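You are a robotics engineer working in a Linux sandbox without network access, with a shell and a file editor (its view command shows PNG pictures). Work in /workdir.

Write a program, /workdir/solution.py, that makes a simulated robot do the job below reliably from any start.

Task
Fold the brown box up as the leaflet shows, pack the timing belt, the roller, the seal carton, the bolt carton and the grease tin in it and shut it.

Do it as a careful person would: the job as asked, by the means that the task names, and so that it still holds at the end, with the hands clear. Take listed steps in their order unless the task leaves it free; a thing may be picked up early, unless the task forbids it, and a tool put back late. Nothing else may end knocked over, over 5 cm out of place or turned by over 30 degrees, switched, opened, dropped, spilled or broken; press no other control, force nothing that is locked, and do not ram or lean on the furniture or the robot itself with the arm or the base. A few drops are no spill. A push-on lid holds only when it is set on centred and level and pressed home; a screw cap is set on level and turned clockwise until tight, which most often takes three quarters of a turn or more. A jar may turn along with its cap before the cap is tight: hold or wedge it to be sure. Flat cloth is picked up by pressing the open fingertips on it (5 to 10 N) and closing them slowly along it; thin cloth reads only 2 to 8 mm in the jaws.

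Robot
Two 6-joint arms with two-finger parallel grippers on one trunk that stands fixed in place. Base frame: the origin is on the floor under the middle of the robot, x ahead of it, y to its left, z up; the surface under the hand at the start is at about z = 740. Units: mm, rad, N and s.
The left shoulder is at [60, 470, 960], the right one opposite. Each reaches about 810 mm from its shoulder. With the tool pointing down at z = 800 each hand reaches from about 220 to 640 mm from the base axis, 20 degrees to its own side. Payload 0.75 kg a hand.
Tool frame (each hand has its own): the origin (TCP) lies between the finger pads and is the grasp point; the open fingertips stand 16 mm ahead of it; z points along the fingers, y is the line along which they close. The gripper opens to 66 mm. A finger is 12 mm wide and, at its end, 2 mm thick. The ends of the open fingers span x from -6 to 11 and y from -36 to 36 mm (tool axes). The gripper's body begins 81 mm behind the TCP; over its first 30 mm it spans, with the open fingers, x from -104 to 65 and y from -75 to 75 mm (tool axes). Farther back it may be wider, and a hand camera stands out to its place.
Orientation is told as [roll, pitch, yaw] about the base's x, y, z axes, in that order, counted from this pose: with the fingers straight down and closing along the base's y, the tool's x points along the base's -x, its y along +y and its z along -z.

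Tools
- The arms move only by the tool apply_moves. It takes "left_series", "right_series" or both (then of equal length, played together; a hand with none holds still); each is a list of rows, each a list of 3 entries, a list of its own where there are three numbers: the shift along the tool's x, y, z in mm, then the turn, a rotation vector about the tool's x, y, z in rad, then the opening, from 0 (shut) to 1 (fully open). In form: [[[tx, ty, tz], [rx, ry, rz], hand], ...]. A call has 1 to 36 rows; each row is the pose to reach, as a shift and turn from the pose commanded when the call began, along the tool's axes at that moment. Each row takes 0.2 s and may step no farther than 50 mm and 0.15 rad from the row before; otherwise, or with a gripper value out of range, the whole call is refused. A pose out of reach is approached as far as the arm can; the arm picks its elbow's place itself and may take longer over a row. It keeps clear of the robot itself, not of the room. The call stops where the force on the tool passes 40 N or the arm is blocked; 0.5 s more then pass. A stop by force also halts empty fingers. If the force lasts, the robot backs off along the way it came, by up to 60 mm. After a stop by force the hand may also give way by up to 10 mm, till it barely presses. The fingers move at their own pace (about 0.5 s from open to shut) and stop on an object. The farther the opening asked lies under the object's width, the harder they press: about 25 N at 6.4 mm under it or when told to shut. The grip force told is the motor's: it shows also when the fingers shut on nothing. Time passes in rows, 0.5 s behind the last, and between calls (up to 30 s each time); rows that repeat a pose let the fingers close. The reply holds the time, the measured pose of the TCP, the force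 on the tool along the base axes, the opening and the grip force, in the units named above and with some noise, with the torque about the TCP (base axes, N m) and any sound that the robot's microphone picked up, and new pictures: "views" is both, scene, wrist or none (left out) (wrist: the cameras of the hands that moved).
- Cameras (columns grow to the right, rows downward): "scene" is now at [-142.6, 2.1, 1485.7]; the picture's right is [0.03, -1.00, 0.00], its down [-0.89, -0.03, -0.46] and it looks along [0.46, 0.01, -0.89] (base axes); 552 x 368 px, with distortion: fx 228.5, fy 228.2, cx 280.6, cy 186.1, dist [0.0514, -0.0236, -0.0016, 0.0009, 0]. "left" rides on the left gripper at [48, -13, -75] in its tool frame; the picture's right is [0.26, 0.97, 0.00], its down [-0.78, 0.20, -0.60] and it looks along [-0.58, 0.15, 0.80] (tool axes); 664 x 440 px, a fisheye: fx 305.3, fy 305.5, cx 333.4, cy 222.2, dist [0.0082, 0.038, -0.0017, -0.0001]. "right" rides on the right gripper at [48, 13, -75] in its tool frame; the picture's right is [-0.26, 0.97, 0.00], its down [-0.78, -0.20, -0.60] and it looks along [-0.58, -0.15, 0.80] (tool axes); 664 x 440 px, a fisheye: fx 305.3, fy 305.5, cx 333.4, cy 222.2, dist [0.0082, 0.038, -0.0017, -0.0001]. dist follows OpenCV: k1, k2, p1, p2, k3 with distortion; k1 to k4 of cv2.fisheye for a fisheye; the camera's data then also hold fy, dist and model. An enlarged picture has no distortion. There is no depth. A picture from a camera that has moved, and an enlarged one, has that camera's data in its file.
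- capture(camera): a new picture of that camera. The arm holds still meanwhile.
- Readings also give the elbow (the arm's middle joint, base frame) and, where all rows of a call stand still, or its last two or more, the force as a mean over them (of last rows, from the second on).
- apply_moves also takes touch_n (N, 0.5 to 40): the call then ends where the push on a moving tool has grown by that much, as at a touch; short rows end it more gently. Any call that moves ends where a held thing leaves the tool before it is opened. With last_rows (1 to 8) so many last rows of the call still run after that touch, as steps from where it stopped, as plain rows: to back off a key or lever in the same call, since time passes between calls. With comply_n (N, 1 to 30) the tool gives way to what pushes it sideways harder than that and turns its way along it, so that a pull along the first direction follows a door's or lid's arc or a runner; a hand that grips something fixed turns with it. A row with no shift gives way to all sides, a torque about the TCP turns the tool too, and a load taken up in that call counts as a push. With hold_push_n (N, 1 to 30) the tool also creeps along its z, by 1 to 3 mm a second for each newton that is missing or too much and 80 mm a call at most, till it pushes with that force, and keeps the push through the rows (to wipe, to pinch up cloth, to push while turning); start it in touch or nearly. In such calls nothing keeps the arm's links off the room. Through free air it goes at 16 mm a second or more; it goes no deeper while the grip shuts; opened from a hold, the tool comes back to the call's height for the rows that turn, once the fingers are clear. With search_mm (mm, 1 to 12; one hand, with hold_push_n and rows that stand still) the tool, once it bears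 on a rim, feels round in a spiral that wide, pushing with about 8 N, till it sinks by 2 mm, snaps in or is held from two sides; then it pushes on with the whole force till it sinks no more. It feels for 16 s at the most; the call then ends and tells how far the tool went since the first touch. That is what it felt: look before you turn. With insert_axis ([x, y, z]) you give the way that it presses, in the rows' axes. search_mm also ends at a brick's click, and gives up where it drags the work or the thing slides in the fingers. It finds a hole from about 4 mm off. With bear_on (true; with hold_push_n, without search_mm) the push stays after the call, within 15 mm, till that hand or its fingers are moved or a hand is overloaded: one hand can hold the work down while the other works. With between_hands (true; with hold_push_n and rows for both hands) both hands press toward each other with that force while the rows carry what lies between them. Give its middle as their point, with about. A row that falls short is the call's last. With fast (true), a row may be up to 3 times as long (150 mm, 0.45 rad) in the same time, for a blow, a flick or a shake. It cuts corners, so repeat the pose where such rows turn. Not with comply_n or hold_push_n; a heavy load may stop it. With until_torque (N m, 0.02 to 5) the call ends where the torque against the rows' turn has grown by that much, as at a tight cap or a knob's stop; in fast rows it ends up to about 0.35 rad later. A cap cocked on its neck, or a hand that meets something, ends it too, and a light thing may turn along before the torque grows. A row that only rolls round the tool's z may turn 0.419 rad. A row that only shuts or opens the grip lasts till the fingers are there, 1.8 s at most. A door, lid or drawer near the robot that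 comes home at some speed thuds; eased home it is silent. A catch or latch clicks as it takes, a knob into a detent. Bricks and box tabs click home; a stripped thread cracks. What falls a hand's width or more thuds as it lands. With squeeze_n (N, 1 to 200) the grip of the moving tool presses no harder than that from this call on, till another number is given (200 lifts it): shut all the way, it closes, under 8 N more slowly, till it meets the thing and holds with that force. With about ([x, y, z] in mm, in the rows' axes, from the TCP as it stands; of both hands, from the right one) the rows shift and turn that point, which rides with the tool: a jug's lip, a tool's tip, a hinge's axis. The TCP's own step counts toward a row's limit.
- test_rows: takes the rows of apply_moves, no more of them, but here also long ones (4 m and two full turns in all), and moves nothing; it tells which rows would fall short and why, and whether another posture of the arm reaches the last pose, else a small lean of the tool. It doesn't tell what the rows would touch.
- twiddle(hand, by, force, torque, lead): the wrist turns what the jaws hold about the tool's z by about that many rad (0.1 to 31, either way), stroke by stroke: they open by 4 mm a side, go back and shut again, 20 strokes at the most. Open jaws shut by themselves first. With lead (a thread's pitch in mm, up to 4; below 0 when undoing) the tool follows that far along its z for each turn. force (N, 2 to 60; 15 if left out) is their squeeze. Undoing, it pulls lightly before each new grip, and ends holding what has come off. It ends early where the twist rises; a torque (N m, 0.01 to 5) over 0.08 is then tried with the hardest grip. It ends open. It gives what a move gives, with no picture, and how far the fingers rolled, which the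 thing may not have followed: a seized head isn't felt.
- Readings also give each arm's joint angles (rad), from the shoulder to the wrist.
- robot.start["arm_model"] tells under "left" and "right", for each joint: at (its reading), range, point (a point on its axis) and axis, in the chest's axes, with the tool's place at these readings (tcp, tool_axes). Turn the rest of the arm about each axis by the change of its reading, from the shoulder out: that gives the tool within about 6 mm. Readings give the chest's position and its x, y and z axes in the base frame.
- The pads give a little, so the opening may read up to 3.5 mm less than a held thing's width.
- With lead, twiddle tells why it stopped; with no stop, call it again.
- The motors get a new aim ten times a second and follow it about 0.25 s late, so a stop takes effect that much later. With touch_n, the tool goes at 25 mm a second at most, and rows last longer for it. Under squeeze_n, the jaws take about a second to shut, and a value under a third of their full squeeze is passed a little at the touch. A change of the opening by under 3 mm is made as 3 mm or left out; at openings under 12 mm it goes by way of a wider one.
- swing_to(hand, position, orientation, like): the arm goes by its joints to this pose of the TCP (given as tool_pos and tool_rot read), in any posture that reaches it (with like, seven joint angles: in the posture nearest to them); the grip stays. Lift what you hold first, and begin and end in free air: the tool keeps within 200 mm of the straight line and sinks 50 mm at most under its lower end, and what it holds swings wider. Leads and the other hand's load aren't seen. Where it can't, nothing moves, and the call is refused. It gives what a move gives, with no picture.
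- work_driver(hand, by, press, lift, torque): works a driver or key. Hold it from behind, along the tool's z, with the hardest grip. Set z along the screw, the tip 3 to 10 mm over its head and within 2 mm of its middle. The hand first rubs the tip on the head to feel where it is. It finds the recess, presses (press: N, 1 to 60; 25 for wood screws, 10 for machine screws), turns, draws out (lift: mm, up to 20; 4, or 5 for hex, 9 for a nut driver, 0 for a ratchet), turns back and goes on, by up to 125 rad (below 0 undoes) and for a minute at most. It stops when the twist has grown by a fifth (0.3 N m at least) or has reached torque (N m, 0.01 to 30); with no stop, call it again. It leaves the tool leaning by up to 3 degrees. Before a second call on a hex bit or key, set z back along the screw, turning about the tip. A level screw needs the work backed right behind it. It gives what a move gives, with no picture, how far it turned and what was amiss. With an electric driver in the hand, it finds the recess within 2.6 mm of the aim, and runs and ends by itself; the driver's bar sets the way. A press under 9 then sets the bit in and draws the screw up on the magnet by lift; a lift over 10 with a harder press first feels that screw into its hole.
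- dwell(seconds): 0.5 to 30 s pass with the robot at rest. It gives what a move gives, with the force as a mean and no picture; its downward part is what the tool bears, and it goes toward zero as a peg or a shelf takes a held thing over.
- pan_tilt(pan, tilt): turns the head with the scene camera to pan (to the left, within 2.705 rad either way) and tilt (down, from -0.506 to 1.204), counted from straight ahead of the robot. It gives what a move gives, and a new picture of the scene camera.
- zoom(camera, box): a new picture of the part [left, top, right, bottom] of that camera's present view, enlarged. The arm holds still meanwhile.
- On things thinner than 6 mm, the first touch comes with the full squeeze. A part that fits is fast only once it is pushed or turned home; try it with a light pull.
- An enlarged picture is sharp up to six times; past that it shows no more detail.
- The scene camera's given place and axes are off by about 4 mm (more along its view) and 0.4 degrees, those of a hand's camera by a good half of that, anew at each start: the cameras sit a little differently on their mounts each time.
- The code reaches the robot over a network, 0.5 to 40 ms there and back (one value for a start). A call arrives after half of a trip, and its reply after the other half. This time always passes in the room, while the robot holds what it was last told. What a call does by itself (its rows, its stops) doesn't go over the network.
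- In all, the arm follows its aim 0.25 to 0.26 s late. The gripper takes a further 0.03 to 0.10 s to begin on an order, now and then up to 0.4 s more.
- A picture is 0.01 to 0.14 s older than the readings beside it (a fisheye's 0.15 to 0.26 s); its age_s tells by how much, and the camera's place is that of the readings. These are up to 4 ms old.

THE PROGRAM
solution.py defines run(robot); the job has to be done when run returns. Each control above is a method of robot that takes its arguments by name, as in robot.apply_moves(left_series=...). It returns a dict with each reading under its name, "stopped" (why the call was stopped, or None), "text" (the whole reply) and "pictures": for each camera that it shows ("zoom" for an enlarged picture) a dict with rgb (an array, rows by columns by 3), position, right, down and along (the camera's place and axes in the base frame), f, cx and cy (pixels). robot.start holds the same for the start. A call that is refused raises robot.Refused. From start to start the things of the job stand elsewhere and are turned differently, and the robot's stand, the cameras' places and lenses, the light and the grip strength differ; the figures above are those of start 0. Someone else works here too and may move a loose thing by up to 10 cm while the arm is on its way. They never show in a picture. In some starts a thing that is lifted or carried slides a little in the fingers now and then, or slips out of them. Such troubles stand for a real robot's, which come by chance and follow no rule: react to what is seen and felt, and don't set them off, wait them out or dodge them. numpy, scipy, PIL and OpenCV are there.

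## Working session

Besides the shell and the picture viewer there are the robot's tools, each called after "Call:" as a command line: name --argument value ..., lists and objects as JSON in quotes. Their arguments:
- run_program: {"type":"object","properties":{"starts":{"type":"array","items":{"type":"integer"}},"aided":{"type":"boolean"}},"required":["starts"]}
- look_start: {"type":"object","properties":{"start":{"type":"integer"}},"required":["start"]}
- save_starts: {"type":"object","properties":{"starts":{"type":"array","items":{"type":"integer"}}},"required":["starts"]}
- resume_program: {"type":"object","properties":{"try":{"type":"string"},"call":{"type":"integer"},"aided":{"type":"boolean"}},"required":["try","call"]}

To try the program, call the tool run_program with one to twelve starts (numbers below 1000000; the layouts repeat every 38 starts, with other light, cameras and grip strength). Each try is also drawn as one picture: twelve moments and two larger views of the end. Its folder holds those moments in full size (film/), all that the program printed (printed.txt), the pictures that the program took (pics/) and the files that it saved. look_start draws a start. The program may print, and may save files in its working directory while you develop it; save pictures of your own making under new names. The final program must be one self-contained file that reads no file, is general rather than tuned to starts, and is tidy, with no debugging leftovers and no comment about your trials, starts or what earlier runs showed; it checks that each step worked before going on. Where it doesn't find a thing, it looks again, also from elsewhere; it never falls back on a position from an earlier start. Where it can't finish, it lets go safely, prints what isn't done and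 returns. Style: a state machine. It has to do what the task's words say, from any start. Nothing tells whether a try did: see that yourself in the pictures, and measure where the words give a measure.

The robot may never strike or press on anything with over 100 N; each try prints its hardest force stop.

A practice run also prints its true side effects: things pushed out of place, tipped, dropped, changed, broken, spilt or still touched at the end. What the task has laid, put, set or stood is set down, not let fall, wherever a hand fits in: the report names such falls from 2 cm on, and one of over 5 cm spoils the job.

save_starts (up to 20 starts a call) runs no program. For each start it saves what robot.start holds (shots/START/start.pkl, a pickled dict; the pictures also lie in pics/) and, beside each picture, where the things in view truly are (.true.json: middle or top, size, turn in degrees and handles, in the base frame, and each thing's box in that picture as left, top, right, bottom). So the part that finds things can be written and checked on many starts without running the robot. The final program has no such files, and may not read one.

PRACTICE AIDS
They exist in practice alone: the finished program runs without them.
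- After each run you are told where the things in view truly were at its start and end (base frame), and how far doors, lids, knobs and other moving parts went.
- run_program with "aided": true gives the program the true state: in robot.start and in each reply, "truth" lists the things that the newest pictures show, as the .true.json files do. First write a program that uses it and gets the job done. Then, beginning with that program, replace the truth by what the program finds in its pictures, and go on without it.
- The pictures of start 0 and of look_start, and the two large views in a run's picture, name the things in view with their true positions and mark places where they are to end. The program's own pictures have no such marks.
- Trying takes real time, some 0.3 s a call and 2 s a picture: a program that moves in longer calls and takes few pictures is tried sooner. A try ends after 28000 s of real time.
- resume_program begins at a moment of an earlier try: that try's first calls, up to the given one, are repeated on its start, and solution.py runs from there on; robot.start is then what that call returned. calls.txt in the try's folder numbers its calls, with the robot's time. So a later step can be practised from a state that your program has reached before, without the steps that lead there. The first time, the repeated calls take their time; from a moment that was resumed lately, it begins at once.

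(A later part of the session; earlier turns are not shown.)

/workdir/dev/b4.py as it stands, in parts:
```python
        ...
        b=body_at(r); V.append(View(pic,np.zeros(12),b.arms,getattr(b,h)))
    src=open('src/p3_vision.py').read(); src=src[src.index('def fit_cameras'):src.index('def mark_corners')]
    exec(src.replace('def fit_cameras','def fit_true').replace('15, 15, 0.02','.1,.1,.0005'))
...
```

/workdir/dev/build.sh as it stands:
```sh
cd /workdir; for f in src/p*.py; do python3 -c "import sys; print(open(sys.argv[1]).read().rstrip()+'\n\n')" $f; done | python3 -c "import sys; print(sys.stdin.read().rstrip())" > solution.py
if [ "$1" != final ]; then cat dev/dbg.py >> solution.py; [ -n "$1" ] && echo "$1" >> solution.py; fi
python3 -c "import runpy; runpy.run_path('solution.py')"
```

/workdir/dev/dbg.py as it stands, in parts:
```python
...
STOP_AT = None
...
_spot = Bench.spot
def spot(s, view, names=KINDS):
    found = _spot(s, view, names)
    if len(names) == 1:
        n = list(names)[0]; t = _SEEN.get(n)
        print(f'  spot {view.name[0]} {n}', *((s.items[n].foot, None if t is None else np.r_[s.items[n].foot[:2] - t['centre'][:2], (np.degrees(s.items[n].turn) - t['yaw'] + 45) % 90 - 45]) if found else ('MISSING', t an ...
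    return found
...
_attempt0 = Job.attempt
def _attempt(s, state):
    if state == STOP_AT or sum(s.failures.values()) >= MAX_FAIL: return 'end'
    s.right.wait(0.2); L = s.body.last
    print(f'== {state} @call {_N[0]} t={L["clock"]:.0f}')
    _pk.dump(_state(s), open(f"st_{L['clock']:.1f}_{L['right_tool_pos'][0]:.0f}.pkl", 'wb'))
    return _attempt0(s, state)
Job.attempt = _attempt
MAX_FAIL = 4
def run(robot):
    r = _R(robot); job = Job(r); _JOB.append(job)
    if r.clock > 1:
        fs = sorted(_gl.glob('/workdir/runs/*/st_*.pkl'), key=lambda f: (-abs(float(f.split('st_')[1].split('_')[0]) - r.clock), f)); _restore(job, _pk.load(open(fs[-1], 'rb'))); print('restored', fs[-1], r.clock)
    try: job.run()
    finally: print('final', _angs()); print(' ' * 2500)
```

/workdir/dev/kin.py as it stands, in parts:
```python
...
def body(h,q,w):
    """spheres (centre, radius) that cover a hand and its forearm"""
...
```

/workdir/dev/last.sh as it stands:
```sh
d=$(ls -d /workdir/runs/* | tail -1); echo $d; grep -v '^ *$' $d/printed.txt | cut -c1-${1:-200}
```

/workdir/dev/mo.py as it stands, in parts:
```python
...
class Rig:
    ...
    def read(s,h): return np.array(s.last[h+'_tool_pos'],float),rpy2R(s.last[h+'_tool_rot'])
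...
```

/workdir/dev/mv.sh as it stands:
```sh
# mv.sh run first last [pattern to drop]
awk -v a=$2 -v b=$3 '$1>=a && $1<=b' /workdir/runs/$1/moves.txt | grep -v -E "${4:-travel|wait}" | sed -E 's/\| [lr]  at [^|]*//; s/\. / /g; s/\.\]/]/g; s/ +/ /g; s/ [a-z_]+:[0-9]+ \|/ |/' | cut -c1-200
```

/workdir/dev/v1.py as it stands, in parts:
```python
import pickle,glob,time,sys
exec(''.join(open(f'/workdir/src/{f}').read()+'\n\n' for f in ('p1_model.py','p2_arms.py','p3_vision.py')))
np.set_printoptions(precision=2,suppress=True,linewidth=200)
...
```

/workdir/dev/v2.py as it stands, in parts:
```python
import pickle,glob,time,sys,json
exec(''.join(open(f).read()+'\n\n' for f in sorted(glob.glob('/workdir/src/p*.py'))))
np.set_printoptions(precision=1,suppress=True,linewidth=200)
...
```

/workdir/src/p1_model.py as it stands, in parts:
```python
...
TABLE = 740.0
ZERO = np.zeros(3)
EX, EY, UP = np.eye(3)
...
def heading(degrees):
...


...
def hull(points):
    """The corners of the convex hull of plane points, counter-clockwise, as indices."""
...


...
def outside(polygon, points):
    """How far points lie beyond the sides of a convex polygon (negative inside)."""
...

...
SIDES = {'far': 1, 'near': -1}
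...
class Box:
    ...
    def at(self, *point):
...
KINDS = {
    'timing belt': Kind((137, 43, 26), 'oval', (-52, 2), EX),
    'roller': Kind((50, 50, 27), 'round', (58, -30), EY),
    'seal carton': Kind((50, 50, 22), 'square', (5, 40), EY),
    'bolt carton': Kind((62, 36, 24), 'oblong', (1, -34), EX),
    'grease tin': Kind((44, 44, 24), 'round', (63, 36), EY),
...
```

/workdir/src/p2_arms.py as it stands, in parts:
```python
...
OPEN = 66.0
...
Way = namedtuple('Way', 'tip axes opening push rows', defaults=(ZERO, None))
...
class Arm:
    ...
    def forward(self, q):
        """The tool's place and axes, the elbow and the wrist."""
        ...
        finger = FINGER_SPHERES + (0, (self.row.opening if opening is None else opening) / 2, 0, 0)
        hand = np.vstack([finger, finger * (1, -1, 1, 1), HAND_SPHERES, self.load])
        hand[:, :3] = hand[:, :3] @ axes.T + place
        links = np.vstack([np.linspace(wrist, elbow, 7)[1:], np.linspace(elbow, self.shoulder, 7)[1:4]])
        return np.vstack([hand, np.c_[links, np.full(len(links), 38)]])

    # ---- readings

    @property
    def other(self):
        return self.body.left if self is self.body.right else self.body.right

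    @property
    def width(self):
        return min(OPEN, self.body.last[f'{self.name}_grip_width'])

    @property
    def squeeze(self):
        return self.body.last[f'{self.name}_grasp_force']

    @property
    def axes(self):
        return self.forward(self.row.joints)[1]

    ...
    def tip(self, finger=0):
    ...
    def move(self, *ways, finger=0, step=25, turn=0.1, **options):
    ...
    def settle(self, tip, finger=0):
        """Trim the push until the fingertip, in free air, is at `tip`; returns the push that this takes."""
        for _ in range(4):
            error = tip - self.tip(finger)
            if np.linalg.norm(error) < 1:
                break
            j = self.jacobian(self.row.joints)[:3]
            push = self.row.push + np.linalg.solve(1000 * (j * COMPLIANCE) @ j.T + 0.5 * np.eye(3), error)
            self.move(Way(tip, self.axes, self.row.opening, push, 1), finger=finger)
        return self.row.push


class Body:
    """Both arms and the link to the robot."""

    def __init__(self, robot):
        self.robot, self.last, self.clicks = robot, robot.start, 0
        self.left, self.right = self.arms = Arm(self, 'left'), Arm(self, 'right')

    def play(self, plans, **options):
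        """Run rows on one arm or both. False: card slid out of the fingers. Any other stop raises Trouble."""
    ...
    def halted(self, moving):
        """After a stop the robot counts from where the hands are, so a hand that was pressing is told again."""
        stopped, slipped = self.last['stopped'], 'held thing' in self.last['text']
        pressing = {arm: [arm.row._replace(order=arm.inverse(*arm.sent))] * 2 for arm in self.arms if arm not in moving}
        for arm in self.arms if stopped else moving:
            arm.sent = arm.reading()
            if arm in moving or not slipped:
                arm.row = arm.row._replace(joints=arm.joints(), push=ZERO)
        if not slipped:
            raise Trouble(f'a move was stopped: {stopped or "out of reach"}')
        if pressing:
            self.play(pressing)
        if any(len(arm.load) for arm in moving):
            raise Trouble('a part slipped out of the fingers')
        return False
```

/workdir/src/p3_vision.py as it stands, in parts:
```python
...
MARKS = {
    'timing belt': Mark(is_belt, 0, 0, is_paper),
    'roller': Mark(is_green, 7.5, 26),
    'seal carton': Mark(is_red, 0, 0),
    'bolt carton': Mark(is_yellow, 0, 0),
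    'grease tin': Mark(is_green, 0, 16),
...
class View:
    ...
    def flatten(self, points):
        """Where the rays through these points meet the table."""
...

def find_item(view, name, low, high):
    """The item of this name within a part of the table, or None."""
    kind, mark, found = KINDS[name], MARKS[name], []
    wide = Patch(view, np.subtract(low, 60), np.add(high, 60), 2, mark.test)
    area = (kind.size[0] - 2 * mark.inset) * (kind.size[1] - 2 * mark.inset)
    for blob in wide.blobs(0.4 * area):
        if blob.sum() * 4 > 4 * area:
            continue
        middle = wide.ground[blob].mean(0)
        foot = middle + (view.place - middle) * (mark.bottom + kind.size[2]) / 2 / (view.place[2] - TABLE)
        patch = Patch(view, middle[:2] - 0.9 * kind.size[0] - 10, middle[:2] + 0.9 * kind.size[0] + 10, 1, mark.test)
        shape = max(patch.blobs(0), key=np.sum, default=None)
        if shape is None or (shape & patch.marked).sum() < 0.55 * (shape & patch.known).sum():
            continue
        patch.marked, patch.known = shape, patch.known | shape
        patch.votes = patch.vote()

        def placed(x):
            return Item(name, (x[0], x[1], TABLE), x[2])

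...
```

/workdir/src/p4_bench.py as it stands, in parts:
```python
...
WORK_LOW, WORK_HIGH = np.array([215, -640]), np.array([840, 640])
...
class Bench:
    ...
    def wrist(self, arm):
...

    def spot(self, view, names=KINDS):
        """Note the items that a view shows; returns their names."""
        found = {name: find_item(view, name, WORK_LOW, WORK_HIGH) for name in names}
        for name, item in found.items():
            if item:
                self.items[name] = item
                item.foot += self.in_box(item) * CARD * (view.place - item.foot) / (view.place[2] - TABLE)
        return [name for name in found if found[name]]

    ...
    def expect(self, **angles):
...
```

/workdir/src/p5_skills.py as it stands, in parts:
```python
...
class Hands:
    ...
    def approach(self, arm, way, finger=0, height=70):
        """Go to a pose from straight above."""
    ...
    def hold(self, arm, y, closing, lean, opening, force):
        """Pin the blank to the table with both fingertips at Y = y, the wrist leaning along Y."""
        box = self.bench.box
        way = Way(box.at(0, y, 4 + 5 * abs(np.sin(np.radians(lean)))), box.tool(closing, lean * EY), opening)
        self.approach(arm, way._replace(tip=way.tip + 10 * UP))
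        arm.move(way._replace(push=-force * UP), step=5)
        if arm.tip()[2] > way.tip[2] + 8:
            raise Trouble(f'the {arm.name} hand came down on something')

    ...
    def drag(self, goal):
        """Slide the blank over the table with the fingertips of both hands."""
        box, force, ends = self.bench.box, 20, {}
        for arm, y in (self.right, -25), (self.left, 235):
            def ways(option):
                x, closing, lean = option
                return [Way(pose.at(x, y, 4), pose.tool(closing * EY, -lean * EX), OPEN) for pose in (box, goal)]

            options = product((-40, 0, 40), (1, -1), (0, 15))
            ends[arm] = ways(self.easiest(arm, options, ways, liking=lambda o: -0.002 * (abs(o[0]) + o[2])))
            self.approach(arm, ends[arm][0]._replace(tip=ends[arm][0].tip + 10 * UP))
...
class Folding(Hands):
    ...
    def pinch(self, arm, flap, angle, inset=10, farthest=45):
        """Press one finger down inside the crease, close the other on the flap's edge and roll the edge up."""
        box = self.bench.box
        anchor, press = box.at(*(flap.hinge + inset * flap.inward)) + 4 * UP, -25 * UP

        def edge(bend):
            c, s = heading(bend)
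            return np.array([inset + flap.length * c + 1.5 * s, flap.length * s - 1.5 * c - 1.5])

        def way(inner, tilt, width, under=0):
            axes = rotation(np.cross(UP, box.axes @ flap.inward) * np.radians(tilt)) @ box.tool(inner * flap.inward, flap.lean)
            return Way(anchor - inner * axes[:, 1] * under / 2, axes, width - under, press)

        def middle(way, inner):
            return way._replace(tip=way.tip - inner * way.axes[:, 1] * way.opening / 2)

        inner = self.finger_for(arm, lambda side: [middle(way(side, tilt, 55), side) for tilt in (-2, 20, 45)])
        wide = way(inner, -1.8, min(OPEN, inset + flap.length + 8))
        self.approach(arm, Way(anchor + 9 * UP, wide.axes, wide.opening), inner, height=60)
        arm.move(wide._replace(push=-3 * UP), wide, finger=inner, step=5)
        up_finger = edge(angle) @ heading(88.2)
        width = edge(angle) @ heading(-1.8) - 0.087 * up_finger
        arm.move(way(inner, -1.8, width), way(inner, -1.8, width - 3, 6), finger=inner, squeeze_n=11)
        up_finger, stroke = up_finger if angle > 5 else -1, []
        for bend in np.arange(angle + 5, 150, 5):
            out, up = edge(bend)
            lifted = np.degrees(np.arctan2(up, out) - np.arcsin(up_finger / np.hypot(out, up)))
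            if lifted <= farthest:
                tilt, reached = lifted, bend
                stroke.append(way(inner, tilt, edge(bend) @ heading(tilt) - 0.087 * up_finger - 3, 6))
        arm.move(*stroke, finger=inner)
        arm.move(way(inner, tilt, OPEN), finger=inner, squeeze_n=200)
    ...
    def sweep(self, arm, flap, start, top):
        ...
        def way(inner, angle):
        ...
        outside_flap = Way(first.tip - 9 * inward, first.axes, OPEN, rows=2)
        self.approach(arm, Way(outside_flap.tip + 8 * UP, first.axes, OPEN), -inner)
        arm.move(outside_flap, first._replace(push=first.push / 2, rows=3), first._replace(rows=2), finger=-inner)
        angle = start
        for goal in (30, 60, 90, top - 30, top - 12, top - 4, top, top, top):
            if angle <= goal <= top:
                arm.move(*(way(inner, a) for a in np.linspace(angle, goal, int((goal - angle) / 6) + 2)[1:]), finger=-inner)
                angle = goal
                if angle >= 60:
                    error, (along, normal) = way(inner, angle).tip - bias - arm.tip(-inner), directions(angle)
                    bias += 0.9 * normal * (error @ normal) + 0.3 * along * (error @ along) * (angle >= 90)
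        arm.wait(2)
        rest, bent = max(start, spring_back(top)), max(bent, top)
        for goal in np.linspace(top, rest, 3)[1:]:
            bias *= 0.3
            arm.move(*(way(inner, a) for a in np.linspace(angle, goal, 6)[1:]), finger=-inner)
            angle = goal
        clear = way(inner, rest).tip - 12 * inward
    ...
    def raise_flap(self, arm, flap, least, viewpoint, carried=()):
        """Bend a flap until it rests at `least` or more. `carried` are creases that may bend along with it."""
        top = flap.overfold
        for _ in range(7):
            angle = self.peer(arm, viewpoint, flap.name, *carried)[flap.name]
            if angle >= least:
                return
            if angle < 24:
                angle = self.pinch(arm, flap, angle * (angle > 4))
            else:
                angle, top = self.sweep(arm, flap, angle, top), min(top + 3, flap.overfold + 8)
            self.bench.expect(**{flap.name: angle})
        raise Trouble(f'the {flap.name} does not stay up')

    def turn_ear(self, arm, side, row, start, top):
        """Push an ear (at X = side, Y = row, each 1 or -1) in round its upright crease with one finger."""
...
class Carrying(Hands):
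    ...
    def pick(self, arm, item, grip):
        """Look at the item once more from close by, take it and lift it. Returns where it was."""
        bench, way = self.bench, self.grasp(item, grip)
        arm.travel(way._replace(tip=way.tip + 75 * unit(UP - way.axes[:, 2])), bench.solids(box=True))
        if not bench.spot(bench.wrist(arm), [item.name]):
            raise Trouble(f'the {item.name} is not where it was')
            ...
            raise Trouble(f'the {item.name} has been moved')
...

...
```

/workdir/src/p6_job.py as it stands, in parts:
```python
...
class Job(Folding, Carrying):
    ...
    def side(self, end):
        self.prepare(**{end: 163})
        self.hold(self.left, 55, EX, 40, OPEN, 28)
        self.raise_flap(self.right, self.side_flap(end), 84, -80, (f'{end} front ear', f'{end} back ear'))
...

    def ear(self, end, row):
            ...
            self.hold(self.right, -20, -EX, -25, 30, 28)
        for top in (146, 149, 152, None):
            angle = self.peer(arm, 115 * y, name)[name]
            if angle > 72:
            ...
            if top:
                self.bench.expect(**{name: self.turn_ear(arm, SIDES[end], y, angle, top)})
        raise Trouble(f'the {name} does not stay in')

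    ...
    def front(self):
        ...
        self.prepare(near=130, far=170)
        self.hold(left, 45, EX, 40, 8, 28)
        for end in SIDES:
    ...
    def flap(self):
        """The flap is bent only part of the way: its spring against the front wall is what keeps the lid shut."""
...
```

```bash
cd /workdir; cat > dev/ed.py <<'E'
import sys
def rep(path, old, new, n=1):
    p='/workdir/src/'+path if not path.startswith('dev') else '/workdir/'+path
    s=open(p).read()
    if s.count(old)!=n: print('!!! MISMATCH',s.count(old),path,old[:70]); return
    open(p,'w').write(s.replace(old,new))
A,B,C,D,E,F='p1_model.py','p2_arms.py','p3_vision.py','p4_bench.py','p5_skills.py','p6_job.py'
E
python3 - <<'EOF'
exec(open('/workdir/dev/ed.py').read())
rep(B,"""    @property
    def axes(self):
        return self.forward(self.row.joints)[1]
""","""    @property
    def force(self):
        return np.array(self.body.last.get(f'{self.name}_mean force', self.body.last[f'{self.name}_ft_force']))

    @property
    def axes(self):
        return self.forward(self.row.joints)[1]
""")
rep(B,"""            self.move(Way(tip, self.axes, self.row.opening, push, 1), finger=finger)
        return self.row.push
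""","""            self.move(Way(tip, self.axes, self.row.opening, push, 1), finger=finger)
        return self.row.push

    def bear(self, way, force, finger=0):
        \"\"\"Come down on something and push until the motors report this force; returns the push that this takes.\"\"\"
        push = way.push - 0.6 * force * UP
        self.move(way._replace(push=push), way._replace(push=push, rows=3), finger=finger, step=5)
        push = push - np.clip(force - self.force[2], 0, 0.6 * force) * UP
        self.move(way._replace(push=push), finger=finger)
        return push
""")
rep(B,"""        if pressing:
            self.play(pressing)
""","""        if pressing and not self.play(pressing):
            self.play(pressing)
""")
rep(E,"""        arm.move(way._replace(push=-force * UP), step=5)
        if arm.tip()[2]""","""        arm.bear(way, force)
        if arm.tip()[2]""")
rep(E,"""        anchor, press = box.at(*(flap.hinge + inset * flap.inward)) + 4 * UP, -25 * UP
""","""        anchor, press = box.at(*(flap.hinge + inset * flap.inward)) + 4 * UP, -10 * UP
""")
rep(E,"""        wide = way(inner, -1.8, min(OPEN, inset + flap.length + 8))
        self.approach(arm, Way(anchor + 9 * UP, wide.axes, wide.opening), inner, height=60)
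        arm.move(wide._replace(push=-3 * UP), wide, finger=inner, step=5)
        up_finger = edge(angle) @ heading(88.2)
        width = edge(angle) @ heading(-1.8) - 0.087 * up_finger
        arm.move(way(inner, -1.8, width), way(inner, -1.8, width - 3, 6), finger=inner, squeeze_n=11)
""","""        wide, heights = min(OPEN, inset + flap.length + 8), []
        self.approach(arm, Way(anchor + 12 * UP, way(inner, -6, wide).axes, wide), inner, height=60)
        for finger, probe in (-inner, way(inner, -6, wide)._replace(tip=anchor + 3.5 * UP)), (inner, way(inner, 1, wide)):
            arm.move(probe, probe._replace(rows=2), finger=inner, step=5)
            heights.append(arm.tip(finger)[2])
        level = np.degrees((heights[0] - heights[1]) / wide) + 0.5
        print('   level', heights, level)
        press = arm.bear(way(inner, level, wide)._replace(push=ZERO), 22, inner)
        up_finger = edge(angle) @ heading(90 + level)
        width = edge(angle) @ heading(level) - 0.087 * up_finger
        arm.move(way(inner, level, width), way(inner, level, width - 3, 6), finger=inner, squeeze_n=11)
""")
rep(E,"""                if angle >= 60:
                    error, (along""","""                if angle >= 60 and np.linalg.norm(arm.force) < 18:
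                    error, (along""")
rep(F,"OPEN, 28)","OPEN, 26)",2)
rep(F,"30, 28)","30, 26)")
rep(F,"40, 8, 28)","40, 8, 26)")
rep(E,"box, force, ends = self.bench.box, 20, {}","box, force, ends = self.bench.box, 17, {}")
rep(E,"""            self.bench.expect(**{flap.name: angle})
""","""            self.bench.expect(**{flap.name: angle}, **dict.fromkeys(carried, -36 * (angle > 80)))
""")
rep(C,'''def find_item(view, name, low, high):
    """The item of this name within a part of the table, or None."""''','''def find_item(view, name, low, high, screen):
    """The item of this name within a part of the table, or None. Pictures on the `screen` don't count."""''')
rep(C,"""        if blob.sum() * 4 > 4 * area:
            continue
        middle = wide.ground[blob].mean(0)
""","""        middle = wide.ground[blob].mean(0)
        if blob.sum() * 4 > 4 * area or outside(shadow[hull(shadow)], middle[:2]) < 0:
            continue
""")
rep(C,"""    kind, mark, found = KINDS[name], MARKS[name], []
""","""    kind, mark, shadow, found = KINDS[name], MARKS[name], view.flatten(screen), []
""")
rep(D,'''    def spot(self, view, names=KINDS):
        """Note the items that a view shows; returns their names."""
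        found = {name: find_item(view, name, WORK_LOW, WORK_HIGH) for name in names}
''','''    def spot(self, view, names=KINDS, low=WORK_LOW, high=WORK_HIGH):
        """Note the items that a view shows; returns their names."""
        sheet = np.r_[self.leaflet, TABLE] + [(x, y, z) for x, z in ((0, 0), (135, 280)) for y in (-205, 205)]
        found = {name: find_item(view, name, low, high, sheet) for name in names}
''')
rep(E,"if not bench.spot(bench.wrist(arm), [item.name]):","if not bench.spot(bench.wrist(arm), [item.name], item.foot[:2] - 110, item.foot[:2] + 110):")
rep('dev/dbg.py',"""def spot(s, view, names=KINDS):
    found = _spot(s, view, names)""","""def spot(s, view, names=KINDS, *a):
    found = _spot(s, view, names, *a)""")
EOF
sh dev/build.sh "STOP_AT='bend the inner wall'"
```

```text
(no output)
```

Call:
resume_program --try "073_start13" --call 156 --aided true

```text
start 13: the program ran to its end; ended at 620 s after 175 calls; force stops 0; side effects: none; picture: runs/074_start13/film.png
truly, at the start (base frame, mm): brown box middle [442.0, -35.0, 741.0], turned 11.0 degrees; timing belt middle [571.0, -476.0, 753.0], turned 46.0 degrees; brown box inside top [442.0, -34.0, 743.0], turned 11.0 degrees; roller middle [442.0, -368.0, 753.0], turned -108.0 degrees; seal carton middle [327.0, 390.0, 751.0], turned -64.0 degrees; bolt carton middle [462.0, 466.0, 752.0], turned 13.0 degrees; grease tin middle [612.0, 274.0, 752.0], turned -44.0 degrees; brown box left lid wing middle [284.0, 167.0, 741.0], turned to 0.0 degrees (shut 90.0, open 0.0); brown box lid middle [398.0, 187.0, 741.0], turned to 0.0 degrees (shut 90.0, open 0.0); brown box left back ear middle [296.0, 53.0, 741.0], turned to 0.0 degrees (shut 90.0,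 open 0.0); brown box back wall middle [419.0, 78.0, 741.0], turned to -0.0 degrees (shut 90.0, open 0.0); brown box left side middle [319.0, -60.0, 741.0], turned to 0.0 degrees (shut 90.0, open 0.0); brown box lid flap middle [377.0, 291.0, 741.0], turned to 0.0 degrees (shut 90.0, open 0.0); brown box left front ear middle [342.0, -175.0, 741.0], turned to -0.0 degrees (shut 90.0, open 0.0); brown box right lid wing middle [511.0, 212.0, 741.0], turned to 0.0 degrees (shut 90.0, open 0.0); brown box right back ear middle [543.0, 102.0, 741.0], turned to 0.0 degrees (shut 90.0, open 0.0)
truly, at the end (base frame, mm): brown box middle [389.0, -66.0, 742.0], turned 2.0 degrees; timing belt middle [571.0, -476.0, 753.0], turned 46.0 degrees; brown box inside top [389.0, -64.0, 743.0], turned 2.0 degrees; roller middle [408.0, -465.0, 753.0], turned -107.0 degrees; seal carton middle [327.0, 390.0, 751.0], turned -64.0 degrees; bolt carton middle [462.0, 466.0, 752.0], turned 13.0 degrees; grease tin middle [612.0, 274.0, 752.0], turned -44.0 degrees; brown box left back ear middle [311.0, 29.0, 765.0], turned to 72.5 degrees (shut 90.0, open 0.0); brown box back wall middle [386.0, 50.0, 742.0], turned to 0.1 degrees (shut 90.0, open 0.0); brown box right back ear middle [461.0, 31.0, 765.0], turned to 77.5 degrees (shut 90.0, open 0.0); brown box left side middle [288.0, -68.0, 766.0], turned to 90.3 degrees (shut 90.0, open 0.0); brown box right side middle [490.0, -63.0, 766.0], turned to 91.6 degrees (shut 90.0, open 0.0); brown box left front ear middle [319.0, -155.0, 765.0], turned to 92.2 degrees (shut 90.0, open 0.0); brown box right front ear middle [463.0, -153.0, 765.0], turned to 87.3 degrees (shut 90.0, open 0.0); brown box lid middle [383.0, 161.0, 742.0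], turned to -0.1 degrees (shut 90.0, open 0.0); brown box front wall middle [392.0, -181.0, 742.0], turned to -0.0 degrees (shut 90.0, open 0.0)
truly, parts that move: brown box left lid wing turns from 90 (shut) to 0 (open) degrees: 0 at the start, 0 to 0.2 on the way, 0.2 at the end; brown box lid turns from 90 (shut) to 0 (open) degrees: 0 at the start, -0.3 to 0 on the way, -0.1 at the end; brown box left back ear turns from 90 (shut) to 0 (open) degrees: 0 at the start, -71.3 to 153.9 on the way, 72.5 at the end; brown box back wall turns from 90 (shut) to 0 (open) degrees: -0 at the start, -0 to 0.3 on the way, 0.1 at the end; brown box left side turns from 90 (shut) to 0 (open) degrees: 0 at the start, 0 to 158.9 on the way, 90.3 at the end; brown box lid flap turns from 90 (shut) to 0 (open) degrees: 0 at the start, 0 to 0.3 on the way, 0.2 at the end; brown box left front ear turns from 90 (shut) to 0 (open) degrees: -0 at the start, -71.3 to 164.6 on the way, 92.2 at the end; brown box right lid wing turns from 90 (shut) to 0 (open) degrees: 0 at the start, 0 to 0.2 on the way, 0.2 at the end
```

```bash
cd /workdir; sh dev/last.sh 170 | grep -v 'look.*\] s '; sh dev/mv.sh 074_start13 160 200 | grep -E 'pinch|bear' | head -24
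```

```text
/workdir/runs/074_start13
restored /workdir/runs/073_start13/st_283.7_273.pkl 283.7
== raise the near side @call 157 t=284
  look1[166] r q=0.99 at [392.6 -62.8   0.7] err [5.4 5.  0.7] fbe=-0/-40 ns=-2/0 nfe=-1/0 nbe=1/0
   level [np.float64(740.5569871890375), np.float64(743.7513855587347)] -2.2731143131381732
  look2[179] r q=0.99 at [393.1 -63.    0.6] err [5.3 4.8 0.6] fbe=-0/-40 ns=11/13 nfe=-0/0 nbe=-0/0
   level [np.float64(740.6818680670237), np.float64(743.7504205285385)] -2.1638652312011315
  look3[192] r q=0.99 at [393.7 -62.9   0.7] err [5.9 4.9 0.7] fbe=-0/-40 ns=28/30 nfe=-1/0 nbe=-1/0
  look4[211] r q=0.99 at [392.9 -63.2   0.7] err [4.5 5.  0.6] fbe=-0/-40 ns=92/90 nfe=-36/-34 nbe=-36/-34
== fold the near back ear in @call 214 t=385
  look6[223] l q=0.99 at [394.  -63.1   0.7] err [4.6 4.5 0.4] fbe=-0/-40 nbe=-34/-34
  look7[240] l q=0.99 at [393.9 -62.8   0.6] err [4.3 4.6 0.3] fbe=-0/-40 ns=89/82 nbe=88/87
== fold the near front ear in @call 243 t=443
  look9[252] r q=0.99 at [388.9 -62.    1.5] err [4.5 4.6 0.6] fbe=-0/-40 nfe=-35/-34 nbe=88/80
  look10[269] r q=0.99 at [389.  -62.2   1.4] err [4.6 4.6 0.5] fbe=-0/-40 nfe=88/116 nbe=88/75
== fold the far back ear in @call 272 t=500
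  look12[281] l q=0.99 at [389.4 -61.8   1.4] err [4.8 4.6 0.5] fbe=-40/-40 nbe=88/75
  look13[299] l q=0.99 at [389.7 -61.6   1.4] err [4.3 4.8 0.5] fs=92/83 fbe=81/86 nbe=88/75
== fold the far front ear in @call 302 t=561
  look15[311] r q=0.99 at [392.  -61.8   1.4] err [4.8 4.6 0.6] ffe=-41/-40 nbe=88/73
  look16[329] r q=0.99 at [393.7 -60.5   2.2] err [4.3 4.9 0.7] ffe=105/116 nbe=88/74
Not done: bend the inner wall, lock the front wall, raise the far wing, raise the near wing, raise the flap, pack the timing belt, pack the roller, pack the seal carton, 
final fs=92 ffe=87 fbe=78 ns=90 nfe=92 nbe=72
162 bear:521 hold:1096 | l* at [391 -7 7] err [ 0.8 1 -1.8] push [ 0 0 -16] F [-2 4 16] w 65.8/66 g 0
163 bear:523 hold:1096 | l* at [391 -7 7] err [ 1 1 -2] push [ 0 0 -25] F [-2 4 24] w 65.8/66 g 0
168 approach:1066 pinch:1180 | r* at [ 269 -114 13] err [0.3 2.9 3.3] push [0 0 0] F [1 2 1] w 65.7/66 g 0
169 pinch:1182 raise_flap:1254 | r* at [ 269 -114 4] err [-2.4 -1.5 -0.3] push [ 0 0 -10] F [-1 -4 20] w 65.7/66 g 0
170 pinch:1182 raise_flap:1254 | r* at [ 269 -114 5] err [-1.6 -1.1 -0.2] push [ 0 0 -10] F [-4 -6 14] w 65.0/66 g 0
171 bear:521 pinch:1186 | r* at [ 269 -114 3] err [-2.1 -1 -0.3] push [ 0 0 -13] F [-0 1 6] w 65.4/66 g 0
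172 bear:523 pinch:1186 | r* at [ 269 -114 3] err [-2.3 -1.3 -0.3] push [ 0 0 -26] F [ 2 2 13] w 65.9/66 g 1
173 pinch:1189 raise_flap:1254 | r* at [ 274 -114 3] err [-2.3 -1.4 -0 ] push [ 0 0 -26] F [-4 -7 25] w 55.3/49 g 10
174 pinch:1197 raise_flap:1254 | r* at [ 284 -114 22] err [ 0.4 -1.3 -2 ] push [ 0 0 -26] F [-2 -3 23] w 44.9/45 g 0
175 pinch:1198 raise_flap:1254 | r* at [ 278 -114 27] err [-0.6 -0.8 -1.1] push [ 0 0 -26] F [ 1 -1 16] w 63.3/66 g 0
176 pinch:1200 raise_flap:1254 | r* at [ 271 -114 67] err [-1.5 2.3 -0.7] push [0 0 0] F [-1 0 -1] w 65.9/66 g 0
181 approach:1066 pinch:1180 | r* at [ 269 -114 13] err [-0.5 2.7 2.8] push [0 0 0] F [-0 1 2] w 65.9/66 g 0
182 pinch:1182 raise_flap:1254 | r* at [ 269 -114 4] err [-3.1 -1 -0 ] push [ 0 0 -10] F [-2 -4 20] w 65.9/66 g 0
183 pinch:1182 raise_flap:1254 | r* at [ 269 -114 5] err [-2.1 -0.3 -0.1] push [ 0 0 -10] F [-4 -7 13] w 65.4/66 g 0
184 bear:521 pinch:1186 | r* at [ 269 -114 3] err [-2.5 -0.6 -0.1] push [ 0 0 -13] F [0 1 6] w 65.7/66 g 0
185 bear:523 pinch:1186 | r* at [ 269 -114 3] err [-2.5 -0.9 -0.2] push [ 0 0 -26] F [ 2 2 12] w 65.9/66 g 0
186 pinch:1189 raise_flap:1254 | r* at [ 275 -114 3] err [-3.1 -1.3 -0.1] push [ 0 0 -26] F [-4 -7 26] w 53.9/47 g 10
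187 pinch:1197 raise_flap:1254 | r* at [ 285 -114 21] err [-8.2 -0.8 -0.1] push [ 0 0 -26] F [-8 -6 28] w 43.7/41 g 8
188 pinch:1198 raise_flap:1254 | r* at [ 279 -114 27] err [-8.2 -0.4 -0.9] push [ 0 0 -26] F [-3 -2 18] w 62.4/66 g 0
189 pinch:1200 raise_flap:1254 | r* at [ 272 -114 66] err [-1.7 3.7 0.9] push [0 0 0] F [ 1 -0 -3] w 65.9/66 g 0
```

```bash
cd /workdir; sh dev/mv.sh 074_start13 224 268 | grep -E 'turn_ear' | sed 's/ w 6.*//'; grep -n "def ear" -A42 dev/fold.py | head -70
```

```text
225 approach:1066 turn_ear:1279 | l* at [278 48 17] err [-0.1 1 0.3] push [0 0 0] F [0 0 2]
226 turn_ear:1282 | l* at [292 56 17] err [ 2.1 -0.5 0.6] push [0 0 0] F [-2 1 1]
227 turn_ear:1285 | l* at [321 68 17] err [-0.6 -1 0.8] push [0 0 0] F [-3 2 2]
228 turn_ear:1285 | l* at [342 65 16] err [ 0.8 -1.4 1.3] push [ 1 -0 0] F [-3 2 1]
229 turn_ear:1285 | l* at [362 46 15] err [ 0.7 -1.1 2.1] push [ 1 -2 0] F [-2 3 1]
230 turn_ear:1285 | l* at [367 18 12] err [-1.2 -3.2 3.2] push [-1 -2 0] F [-2 4 2]
231 turn_ear:1285 | l* at [362 5 11] err [-4.3 -5.1 1.9] push [-2 -2 0] F [-0 4 2]
232 turn_ear:1285 | l* at [359 -1 11] err [-4.9 -5.7 1.3] push [-2 -2 0] F [-2 4 2]
233 turn_ear:1285 | l* at [357 -4 12] err [-5.5 -4.7 0.7] push [-2 -2 0] F [-2 3 2]
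235 turn_ear:1292 | l* at [366 8 14] err [-2.3 -4.4 0.3] push [-1 -1 0] F [ 3 -3 -3]
236 turn_ear:1292 | l* at [364 44 16] err [ 2.2 -1.4 0.7] push [0 0 0] F [ 2 -3 -3]
237 turn_ear:1294 | l* at [364 74 74] err [ 1.3 -2.4 1.9] push [0 0 0] F [ 3 -2 -2]
254 approach:1066 turn_ear:1279 | r* at [ 277 -177 17] err [2.1 2.3 1.2] push [0 0 0] F [-1 -0 1]
255 turn_ear:1282 | r* at [ 289 -188 16] err [0.3 3.2 1.6] push [0 0 0] F [-2 -1 2]
256 turn_ear:1285 | r* at [ 319 -199 16] err [-1.1 4.2 2.5] push [0 0 0] F [-3 -0 1]
257 turn_ear:1285 | r* at [ 342 -195 15] err [0.4 4.5 1.4] push [1 1 0] F [-3 -2 2]
258 turn_ear:1285 | r* at [ 362 -175 14] err [-1.7 2.1 0.4] push [1 2 0] F [-5 -6 3]
259 turn_ear:1285 | r* at [ 366 -145 14] err [-2 6.2 2.4] push [-1 2 0] F [-2 -2 2]
260 turn_ear:1285 | r* at [ 362 -133 11] err [-2.7 6.1 1.6] push [-2 2 0] F [-1 -2 2]
261 turn_ear:1285 | r* at [ 356 -126 11] err [-3.1 6.7 1.7] push [-2 2 0] F [ 2 -2 2]
262 turn_ear:1285 | r* at [ 353 -123 11] err [-3.9 6.8 1.1] push [-2 2 0] F [ 1 -0 1]
264 turn_ear:1292 | r* at [ 364 -135 13] err [-3.6 5.8 -0.2] push [-1 1 0] F [ 3 3 -2]
265 turn_ear:1292 | r* at [ 363 -171 16] err [1 4.4 1.9] push [0 0 0] F [ 3 2 -2]
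266 turn_ear:1294 | r* at [ 364 -200 74] err [0.9 3.8 2.7] push [0 0 0] F [ 3 2 -3]
73:def ear(L,h,sx,sy,top,a0=-18,lean=30,r=45,z=17):
74-    b=L.b; Q=aimQ(L,(-sy,0,0),(0,sy*lean,0)); side=-sx*sy; H=np.array([sx*103.,sy*88.2,z])
75-    def ax(a): a=np.radians(a); return L.B@[-sx*np.sin(a),sy*np.cos(a),0],L.B@[-sx*np.cos(a),-sy*np.sin(a),0]
76-    def gap(a): a=np.radians(a); return 1.5+4.2*abs(np.sin(a))+2*max(0,-np.cos(a))
77-    def at(a,m=0): e,n=ax(a); return L.W(*H)+r*e-gap(a)*n-UP*np.interp(a,[40,140],[0,4]),n*.13*moment(a,m)/r*1000
78-    def now(): v=(b.tip(h,side)-L.W(*H))@L.B; a=np.degrees(np.arctan2(-sx*v[0],sy*v[1])); R=np.hypot(v[0],v[1]); return np.array([a+np.degrees(gap(a+8)/R),R,v[2]])
79-    def go(A,m=0): b.go(h,*[(at(a,m)[0]+bias,Q,66,at(a,m)[1]) for a in A],side=side)
80-    t=L.W(sx*(118+60*np.sin(np.radians(max(0,-a0)))),sy*(88+r*np.cos(np.radians(a0))),z); L.hop(h,t,Q,66,side,z=65); bias=t-b.tip(h,side); a0-=4; go([a0])
81-    for a1 in (0,30,70,top-38,top-18,top-6,top):
82-        go(np.linspace(a0,a1,int((a1-a0)/9)+2)[1:]); a0=a1; e=at(a1)[0]-b.tip(h,side); u,n=ax(a1)
83-        a1 in(0,top) and print('ear',a1,now(),np.array(b.last[h+'_ft_force'])@L.B,angs(b)); bias=bias+.8*e-.5*u*(e@u)
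84-    b.wait(h,2); rest=.64*(top-15)
85-    for a1 in (top-25,rest-12):
86-        bias=bias*.3; go(np.linspace(a0,a1,5)[1:],top); a0=a1
87-    b.go(h,(at(a0)[0]-Q[:,2]*65,Q,66,Z3),side=side); print('off',angs(b))
88-
89-def chain(A,r):
90-    """mid-plane point r along the inner wall and the wall's direction, in (Y, z)"""
91-    a=np.radians(np.cumsum(A)); e=np.c_[-np.cos(a),np.sin(a)]; return np.array([-91.6,1.5])+np.array([48.1,6.7,r])@e,np.degrees(a[2])
92-def front(L,h,X=0):
93-    b=L.b; th=L.ang('wall top',6)+L.ang('inner wall',13); bias=np.zeros(3)
94-    def pose(A,lean,w,c,F,extra=0):
95-        E,a=chain(A,45.9); t=np.radians(a); n=np.array([np.sin(t),np.cos(t)]); f=np.radians(max(a,90+23-lean) if a<100 else a)
96-        p=E-1.5*n-c*np.array([-np.cos(f),np.sin(f)])-np.array([np.interp(a,[150,200],[2,0]),0]); p[1]=max(p[1],3)
97-        return L.W(X,*p)+bias,aimQ(L,(0,1,0),(0,-lean,0)),w,L.B@np.r_[0,F*n+[extra,0]]
98-    def go(*S):
99-        assert b.go(h,*[pose(*e) for e in S],side=1,step=8,turn=.06) or print(angs(b)); e=pose(*S[-1])[0]-bias-b.tip(h,1)
100-        print(S[-1][0],'err',e@L.B,'F',np.array(b.last[h+'_ft_force'])@L.B,'w',b.last[h+'_grip_width'],angs(b)); return e
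101-    A0=(0,th/2,th/2); t,Q,w,F=pose(A0,46,0,9,0); L.hop(h,t-L.B[:,1]*12,Q,0,1,z=60)
102-    go((A0,46,0,9,0,2))
103-    bias+=.7*go(((10,th/2+3,th/2+3),46,0,8,1,2),((24,15,22),46,0,8,2,2))
104-    bias+=.7*go(((45,17,24),44,20,8,3,0),((60,20,25),42,50,8,3,0))
105-    bias+=.7*go(((70,26,27),40,66,8,3,0))
106-    bias+=.7*go(((75,36,33),35,66,8,3,0))
107-    go(((78,50,44),28,66,8,4,0))
108-    go(((80,64,54),17,58,8,5,0))
109-    go(((83,75,63),10,44,9,5,0))
110-    go(((86,84,73),5,27,10,4,2))
111-    go(((90,90,90),0,5,12,0,3))
112-    go(((90,90,90),-3,0,12,0,6))
```

View /workdir/runs/074_start13/film.png

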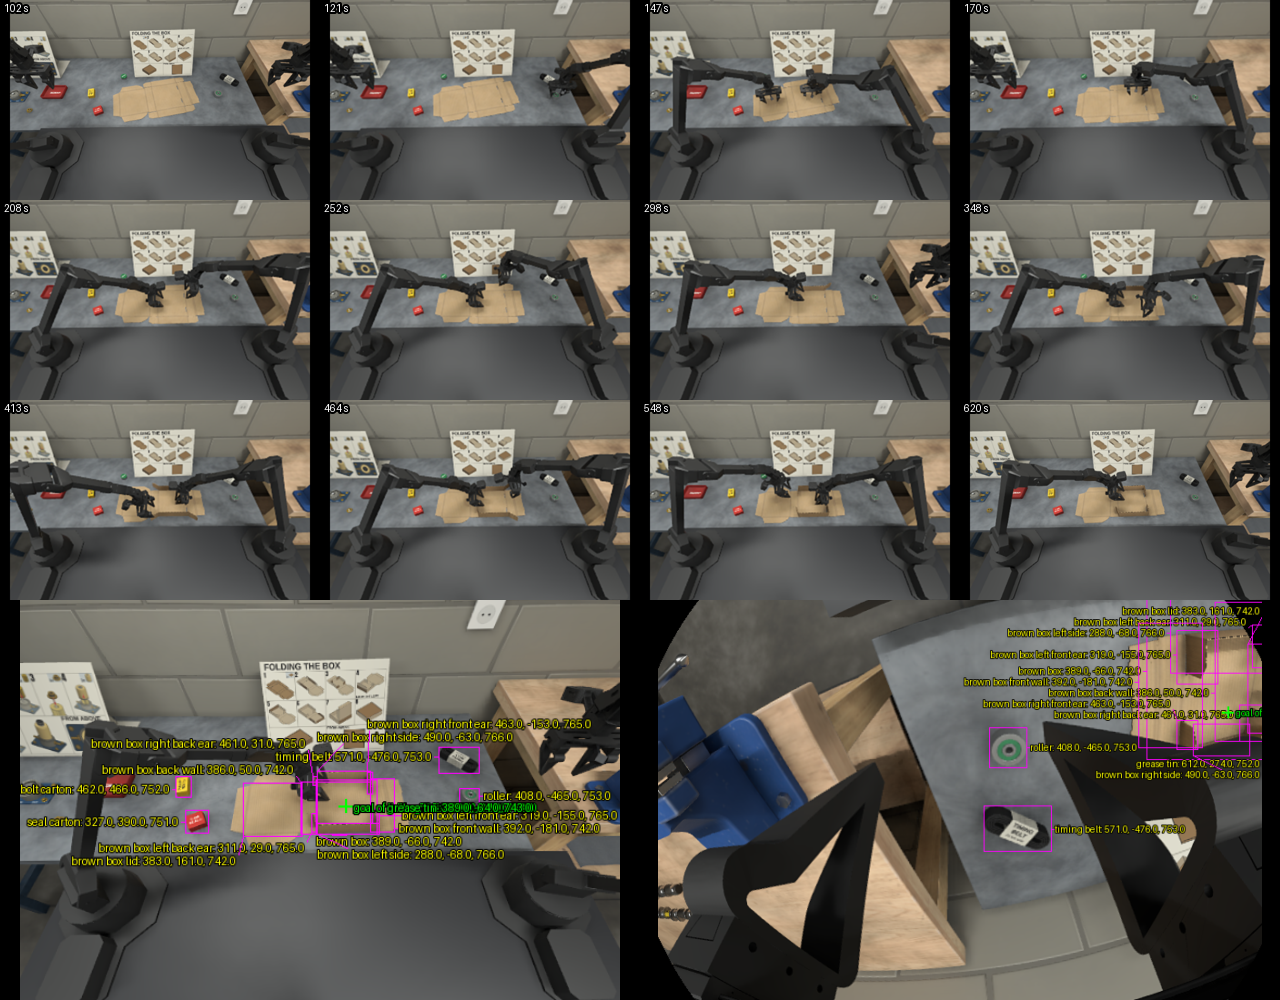

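```bash
cd /workdir; python3 - <<'EOF'
exec(open('/workdir/dev/ed.py').read())
rep(E,"""        level = np.degrees((heights[0] - heights[1]) / wide) + 0.5
        print('   level', heights, level)
        press = arm.bear(way(inner, level, wide)._replace(push=ZERO), 22, inner)
        up_finger = edge(angle) @ heading(90 + level)
        width = edge(angle) @ heading(level) - 0.087 * up_finger
        arm.move(way(inner, level, width), way(inner, level, width - 3, 6), finger=inner, squeeze_n=11)
""","""        level = np.degrees((heights[0] - heights[1]) / wide)
        print('   level', round(level, 1))
        up_finger = edge(angle) @ heading(90 + level)
        width = edge(angle) @ heading(level) - 0.087 * up_finger
        arm.move(way(inner, level, wide), way(inner, level, width + 1), finger=inner)
        press = -22 * UP
        arm.move(way(inner, level, width), way(inner, level, width - 3, 6), finger=inner, squeeze_n=11)
""")
rep(F,"""        for top in (146, 149, 152, None):
""","""        for top in (146, 149, 152, None):
""")
rep(F,"self.turn_ear(arm, SIDES[end], y, angle, top)","self.turn_ear(arm, SIDES[end], y, angle, top + 3 * y)")
rep('dev/dbg.py',"""    if state == STOP_AT or sum(s.failures.values()) >= MAX_FAIL: return 'end'
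    s.right.wait""","""    s.right.wait""")
rep('dev/dbg.py',"""    return _attempt0(s, state)""","""    if state == STOP_AT or sum(s.failures.values()) >= MAX_FAIL: return 'end'
    return _attempt0(s, state)""")
EOF
sh dev/build.sh "STOP_AT='pack the timing belt'; MAX_FAIL=2"
```

```text
(no output)
```

Call:
resume_program --try "074_start13" --call 302 --aided true

```text
start 13: the program ran to its end; ended at 780 s after 108 calls; force stops 0; side effects: none; picture: runs/075_start13/film.png
truly, at the start (base frame, mm): brown box middle [442.0, -35.0, 741.0], turned 11.0 degrees; timing belt middle [571.0, -476.0, 753.0], turned 46.0 degrees; brown box inside top [442.0, -34.0, 743.0], turned 11.0 degrees; roller middle [442.0, -368.0, 753.0], turned -108.0 degrees; seal carton middle [327.0, 390.0, 751.0], turned -64.0 degrees; bolt carton middle [462.0, 466.0, 752.0], turned 13.0 degrees; grease tin middle [612.0, 274.0, 752.0], turned -44.0 degrees; brown box left lid wing middle [284.0, 167.0, 741.0], turned to 0.0 degrees (shut 90.0, open 0.0); brown box lid middle [398.0, 187.0, 741.0], turned to 0.0 degrees (shut 90.0, open 0.0); brown box left back ear middle [296.0, 53.0, 741.0], turned to 0.0 degrees (shut 90.0, open 0.0); brown box back wall middle [419.0, 78.0, 741.0], turned to -0.0 degrees (shut 90.0, open 0.0); brown box left side middle [319.0, -60.0, 741.0], turned to 0.0 degrees (shut 90.0, open 0.0); brown box lid flap middle [377.0, 291.0, 741.0], turned to 0.0 degrees (shut 90.0, open 0.0); brown box left front ear middle [342.0, -175.0, 741.0], turned to -0.0 degrees (shut 90.0, open 0.0); brown box right lid wing middle [511.0, 212.0, 741.0], turned to 0.0 degrees (shut 90.0, open 0.0); brown box right back ear middle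 [543.0, 102.0, 741.0], turned to 0.0 degrees (shut 90.0, open 0.0)
truly, at the end (base frame, mm): brown box middle [395.0, -66.0, 741.0], turned 1.0 degrees; timing belt middle [571.0, -476.0, 753.0], turned 46.0 degrees; brown box inside top [395.0, -64.0, 743.0], turned 1.0 degrees; roller middle [408.0, -465.0, 753.0], turned -107.0 degrees; seal carton middle [327.0, 390.0, 751.0], turned -64.0 degrees; bolt carton middle [462.0, 466.0, 752.0], turned 13.0 degrees; grease tin middle [612.0, 274.0, 752.0], turned -44.0 degrees; vice jaw middle [233.0, -780.0, 950.0], slid to -0.0 (shut 0.0, open 80.0); vice screw bar middle [158.0, -780.0, 926.0], turned to -0.0 degrees (shut 0.0, open 200.0); brown box lid flap middle [389.0, 267.0, 742.0], turned to 0.2 degrees (shut 90.0, open 0.0); scrap tray middle [475.0, 710.0, 753.0], turned -90.0 degrees; brown box wall top middle [397.0, -188.0, 781.0], turned to 55.8 degrees (shut 90.0, open 0.0); brown box inner wall middle [397.0, -170.0, 800.0], turned to 32.7 degrees (shut 90.0, open 0.0); brown box left front ear middle [325.0, -155.0, 765.0], turned to 89.4 degrees (shut 90.0, open 0.0); brown box left lid wing middle [275.0, 162.0, 742.0], turned to 0.2 degrees (shut 90.0, open 0.0); brown box front wall middle [397.0, -173.0, 760.0], turned to 48.9 degrees (shut 90.0, open 0.0)
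truly, parts that move: brown box left lid wing turns from 90 (shut) to 0 (open) degrees: 0 at the start, 0 to 0.2 on the way, 0.2 at the end; brown box lid turns from 90 (shut) to 0 (open) degrees: 0 at the start, -0.2 to 0 on the way, -0 at the end; brown box left back ear turns from 90 (shut) to 0 (open) degrees: 0 at the start, -71.3 to 153.9 on the way, 73.8 at the end; brown box back wall turns from 90 (shut) to 0 (open) degrees: -0 at the start, -0 to 0.4 on the way, 0 at the end; brown box left side turns from 90 (shut) to 0 (open) degrees: 0 at the start, 0 to 158.9 on the way, 90.1 at the end; brown box lid flap turns from 90 (shut) to 0 (open) degrees: 0 at the start, 0 to 0.3 on the way, 0.2 at the end; brown box left front ear turns from 90 (shut) to 0 (open) degrees: -0 at the start, -71.3 to 164.6 on the way, 89.4 at the end; brown box right lid wing turns from 90 (shut) to 0 (open) degrees: 0 at the start, 0 to 0.2 on the way, 0.2 at the end
```

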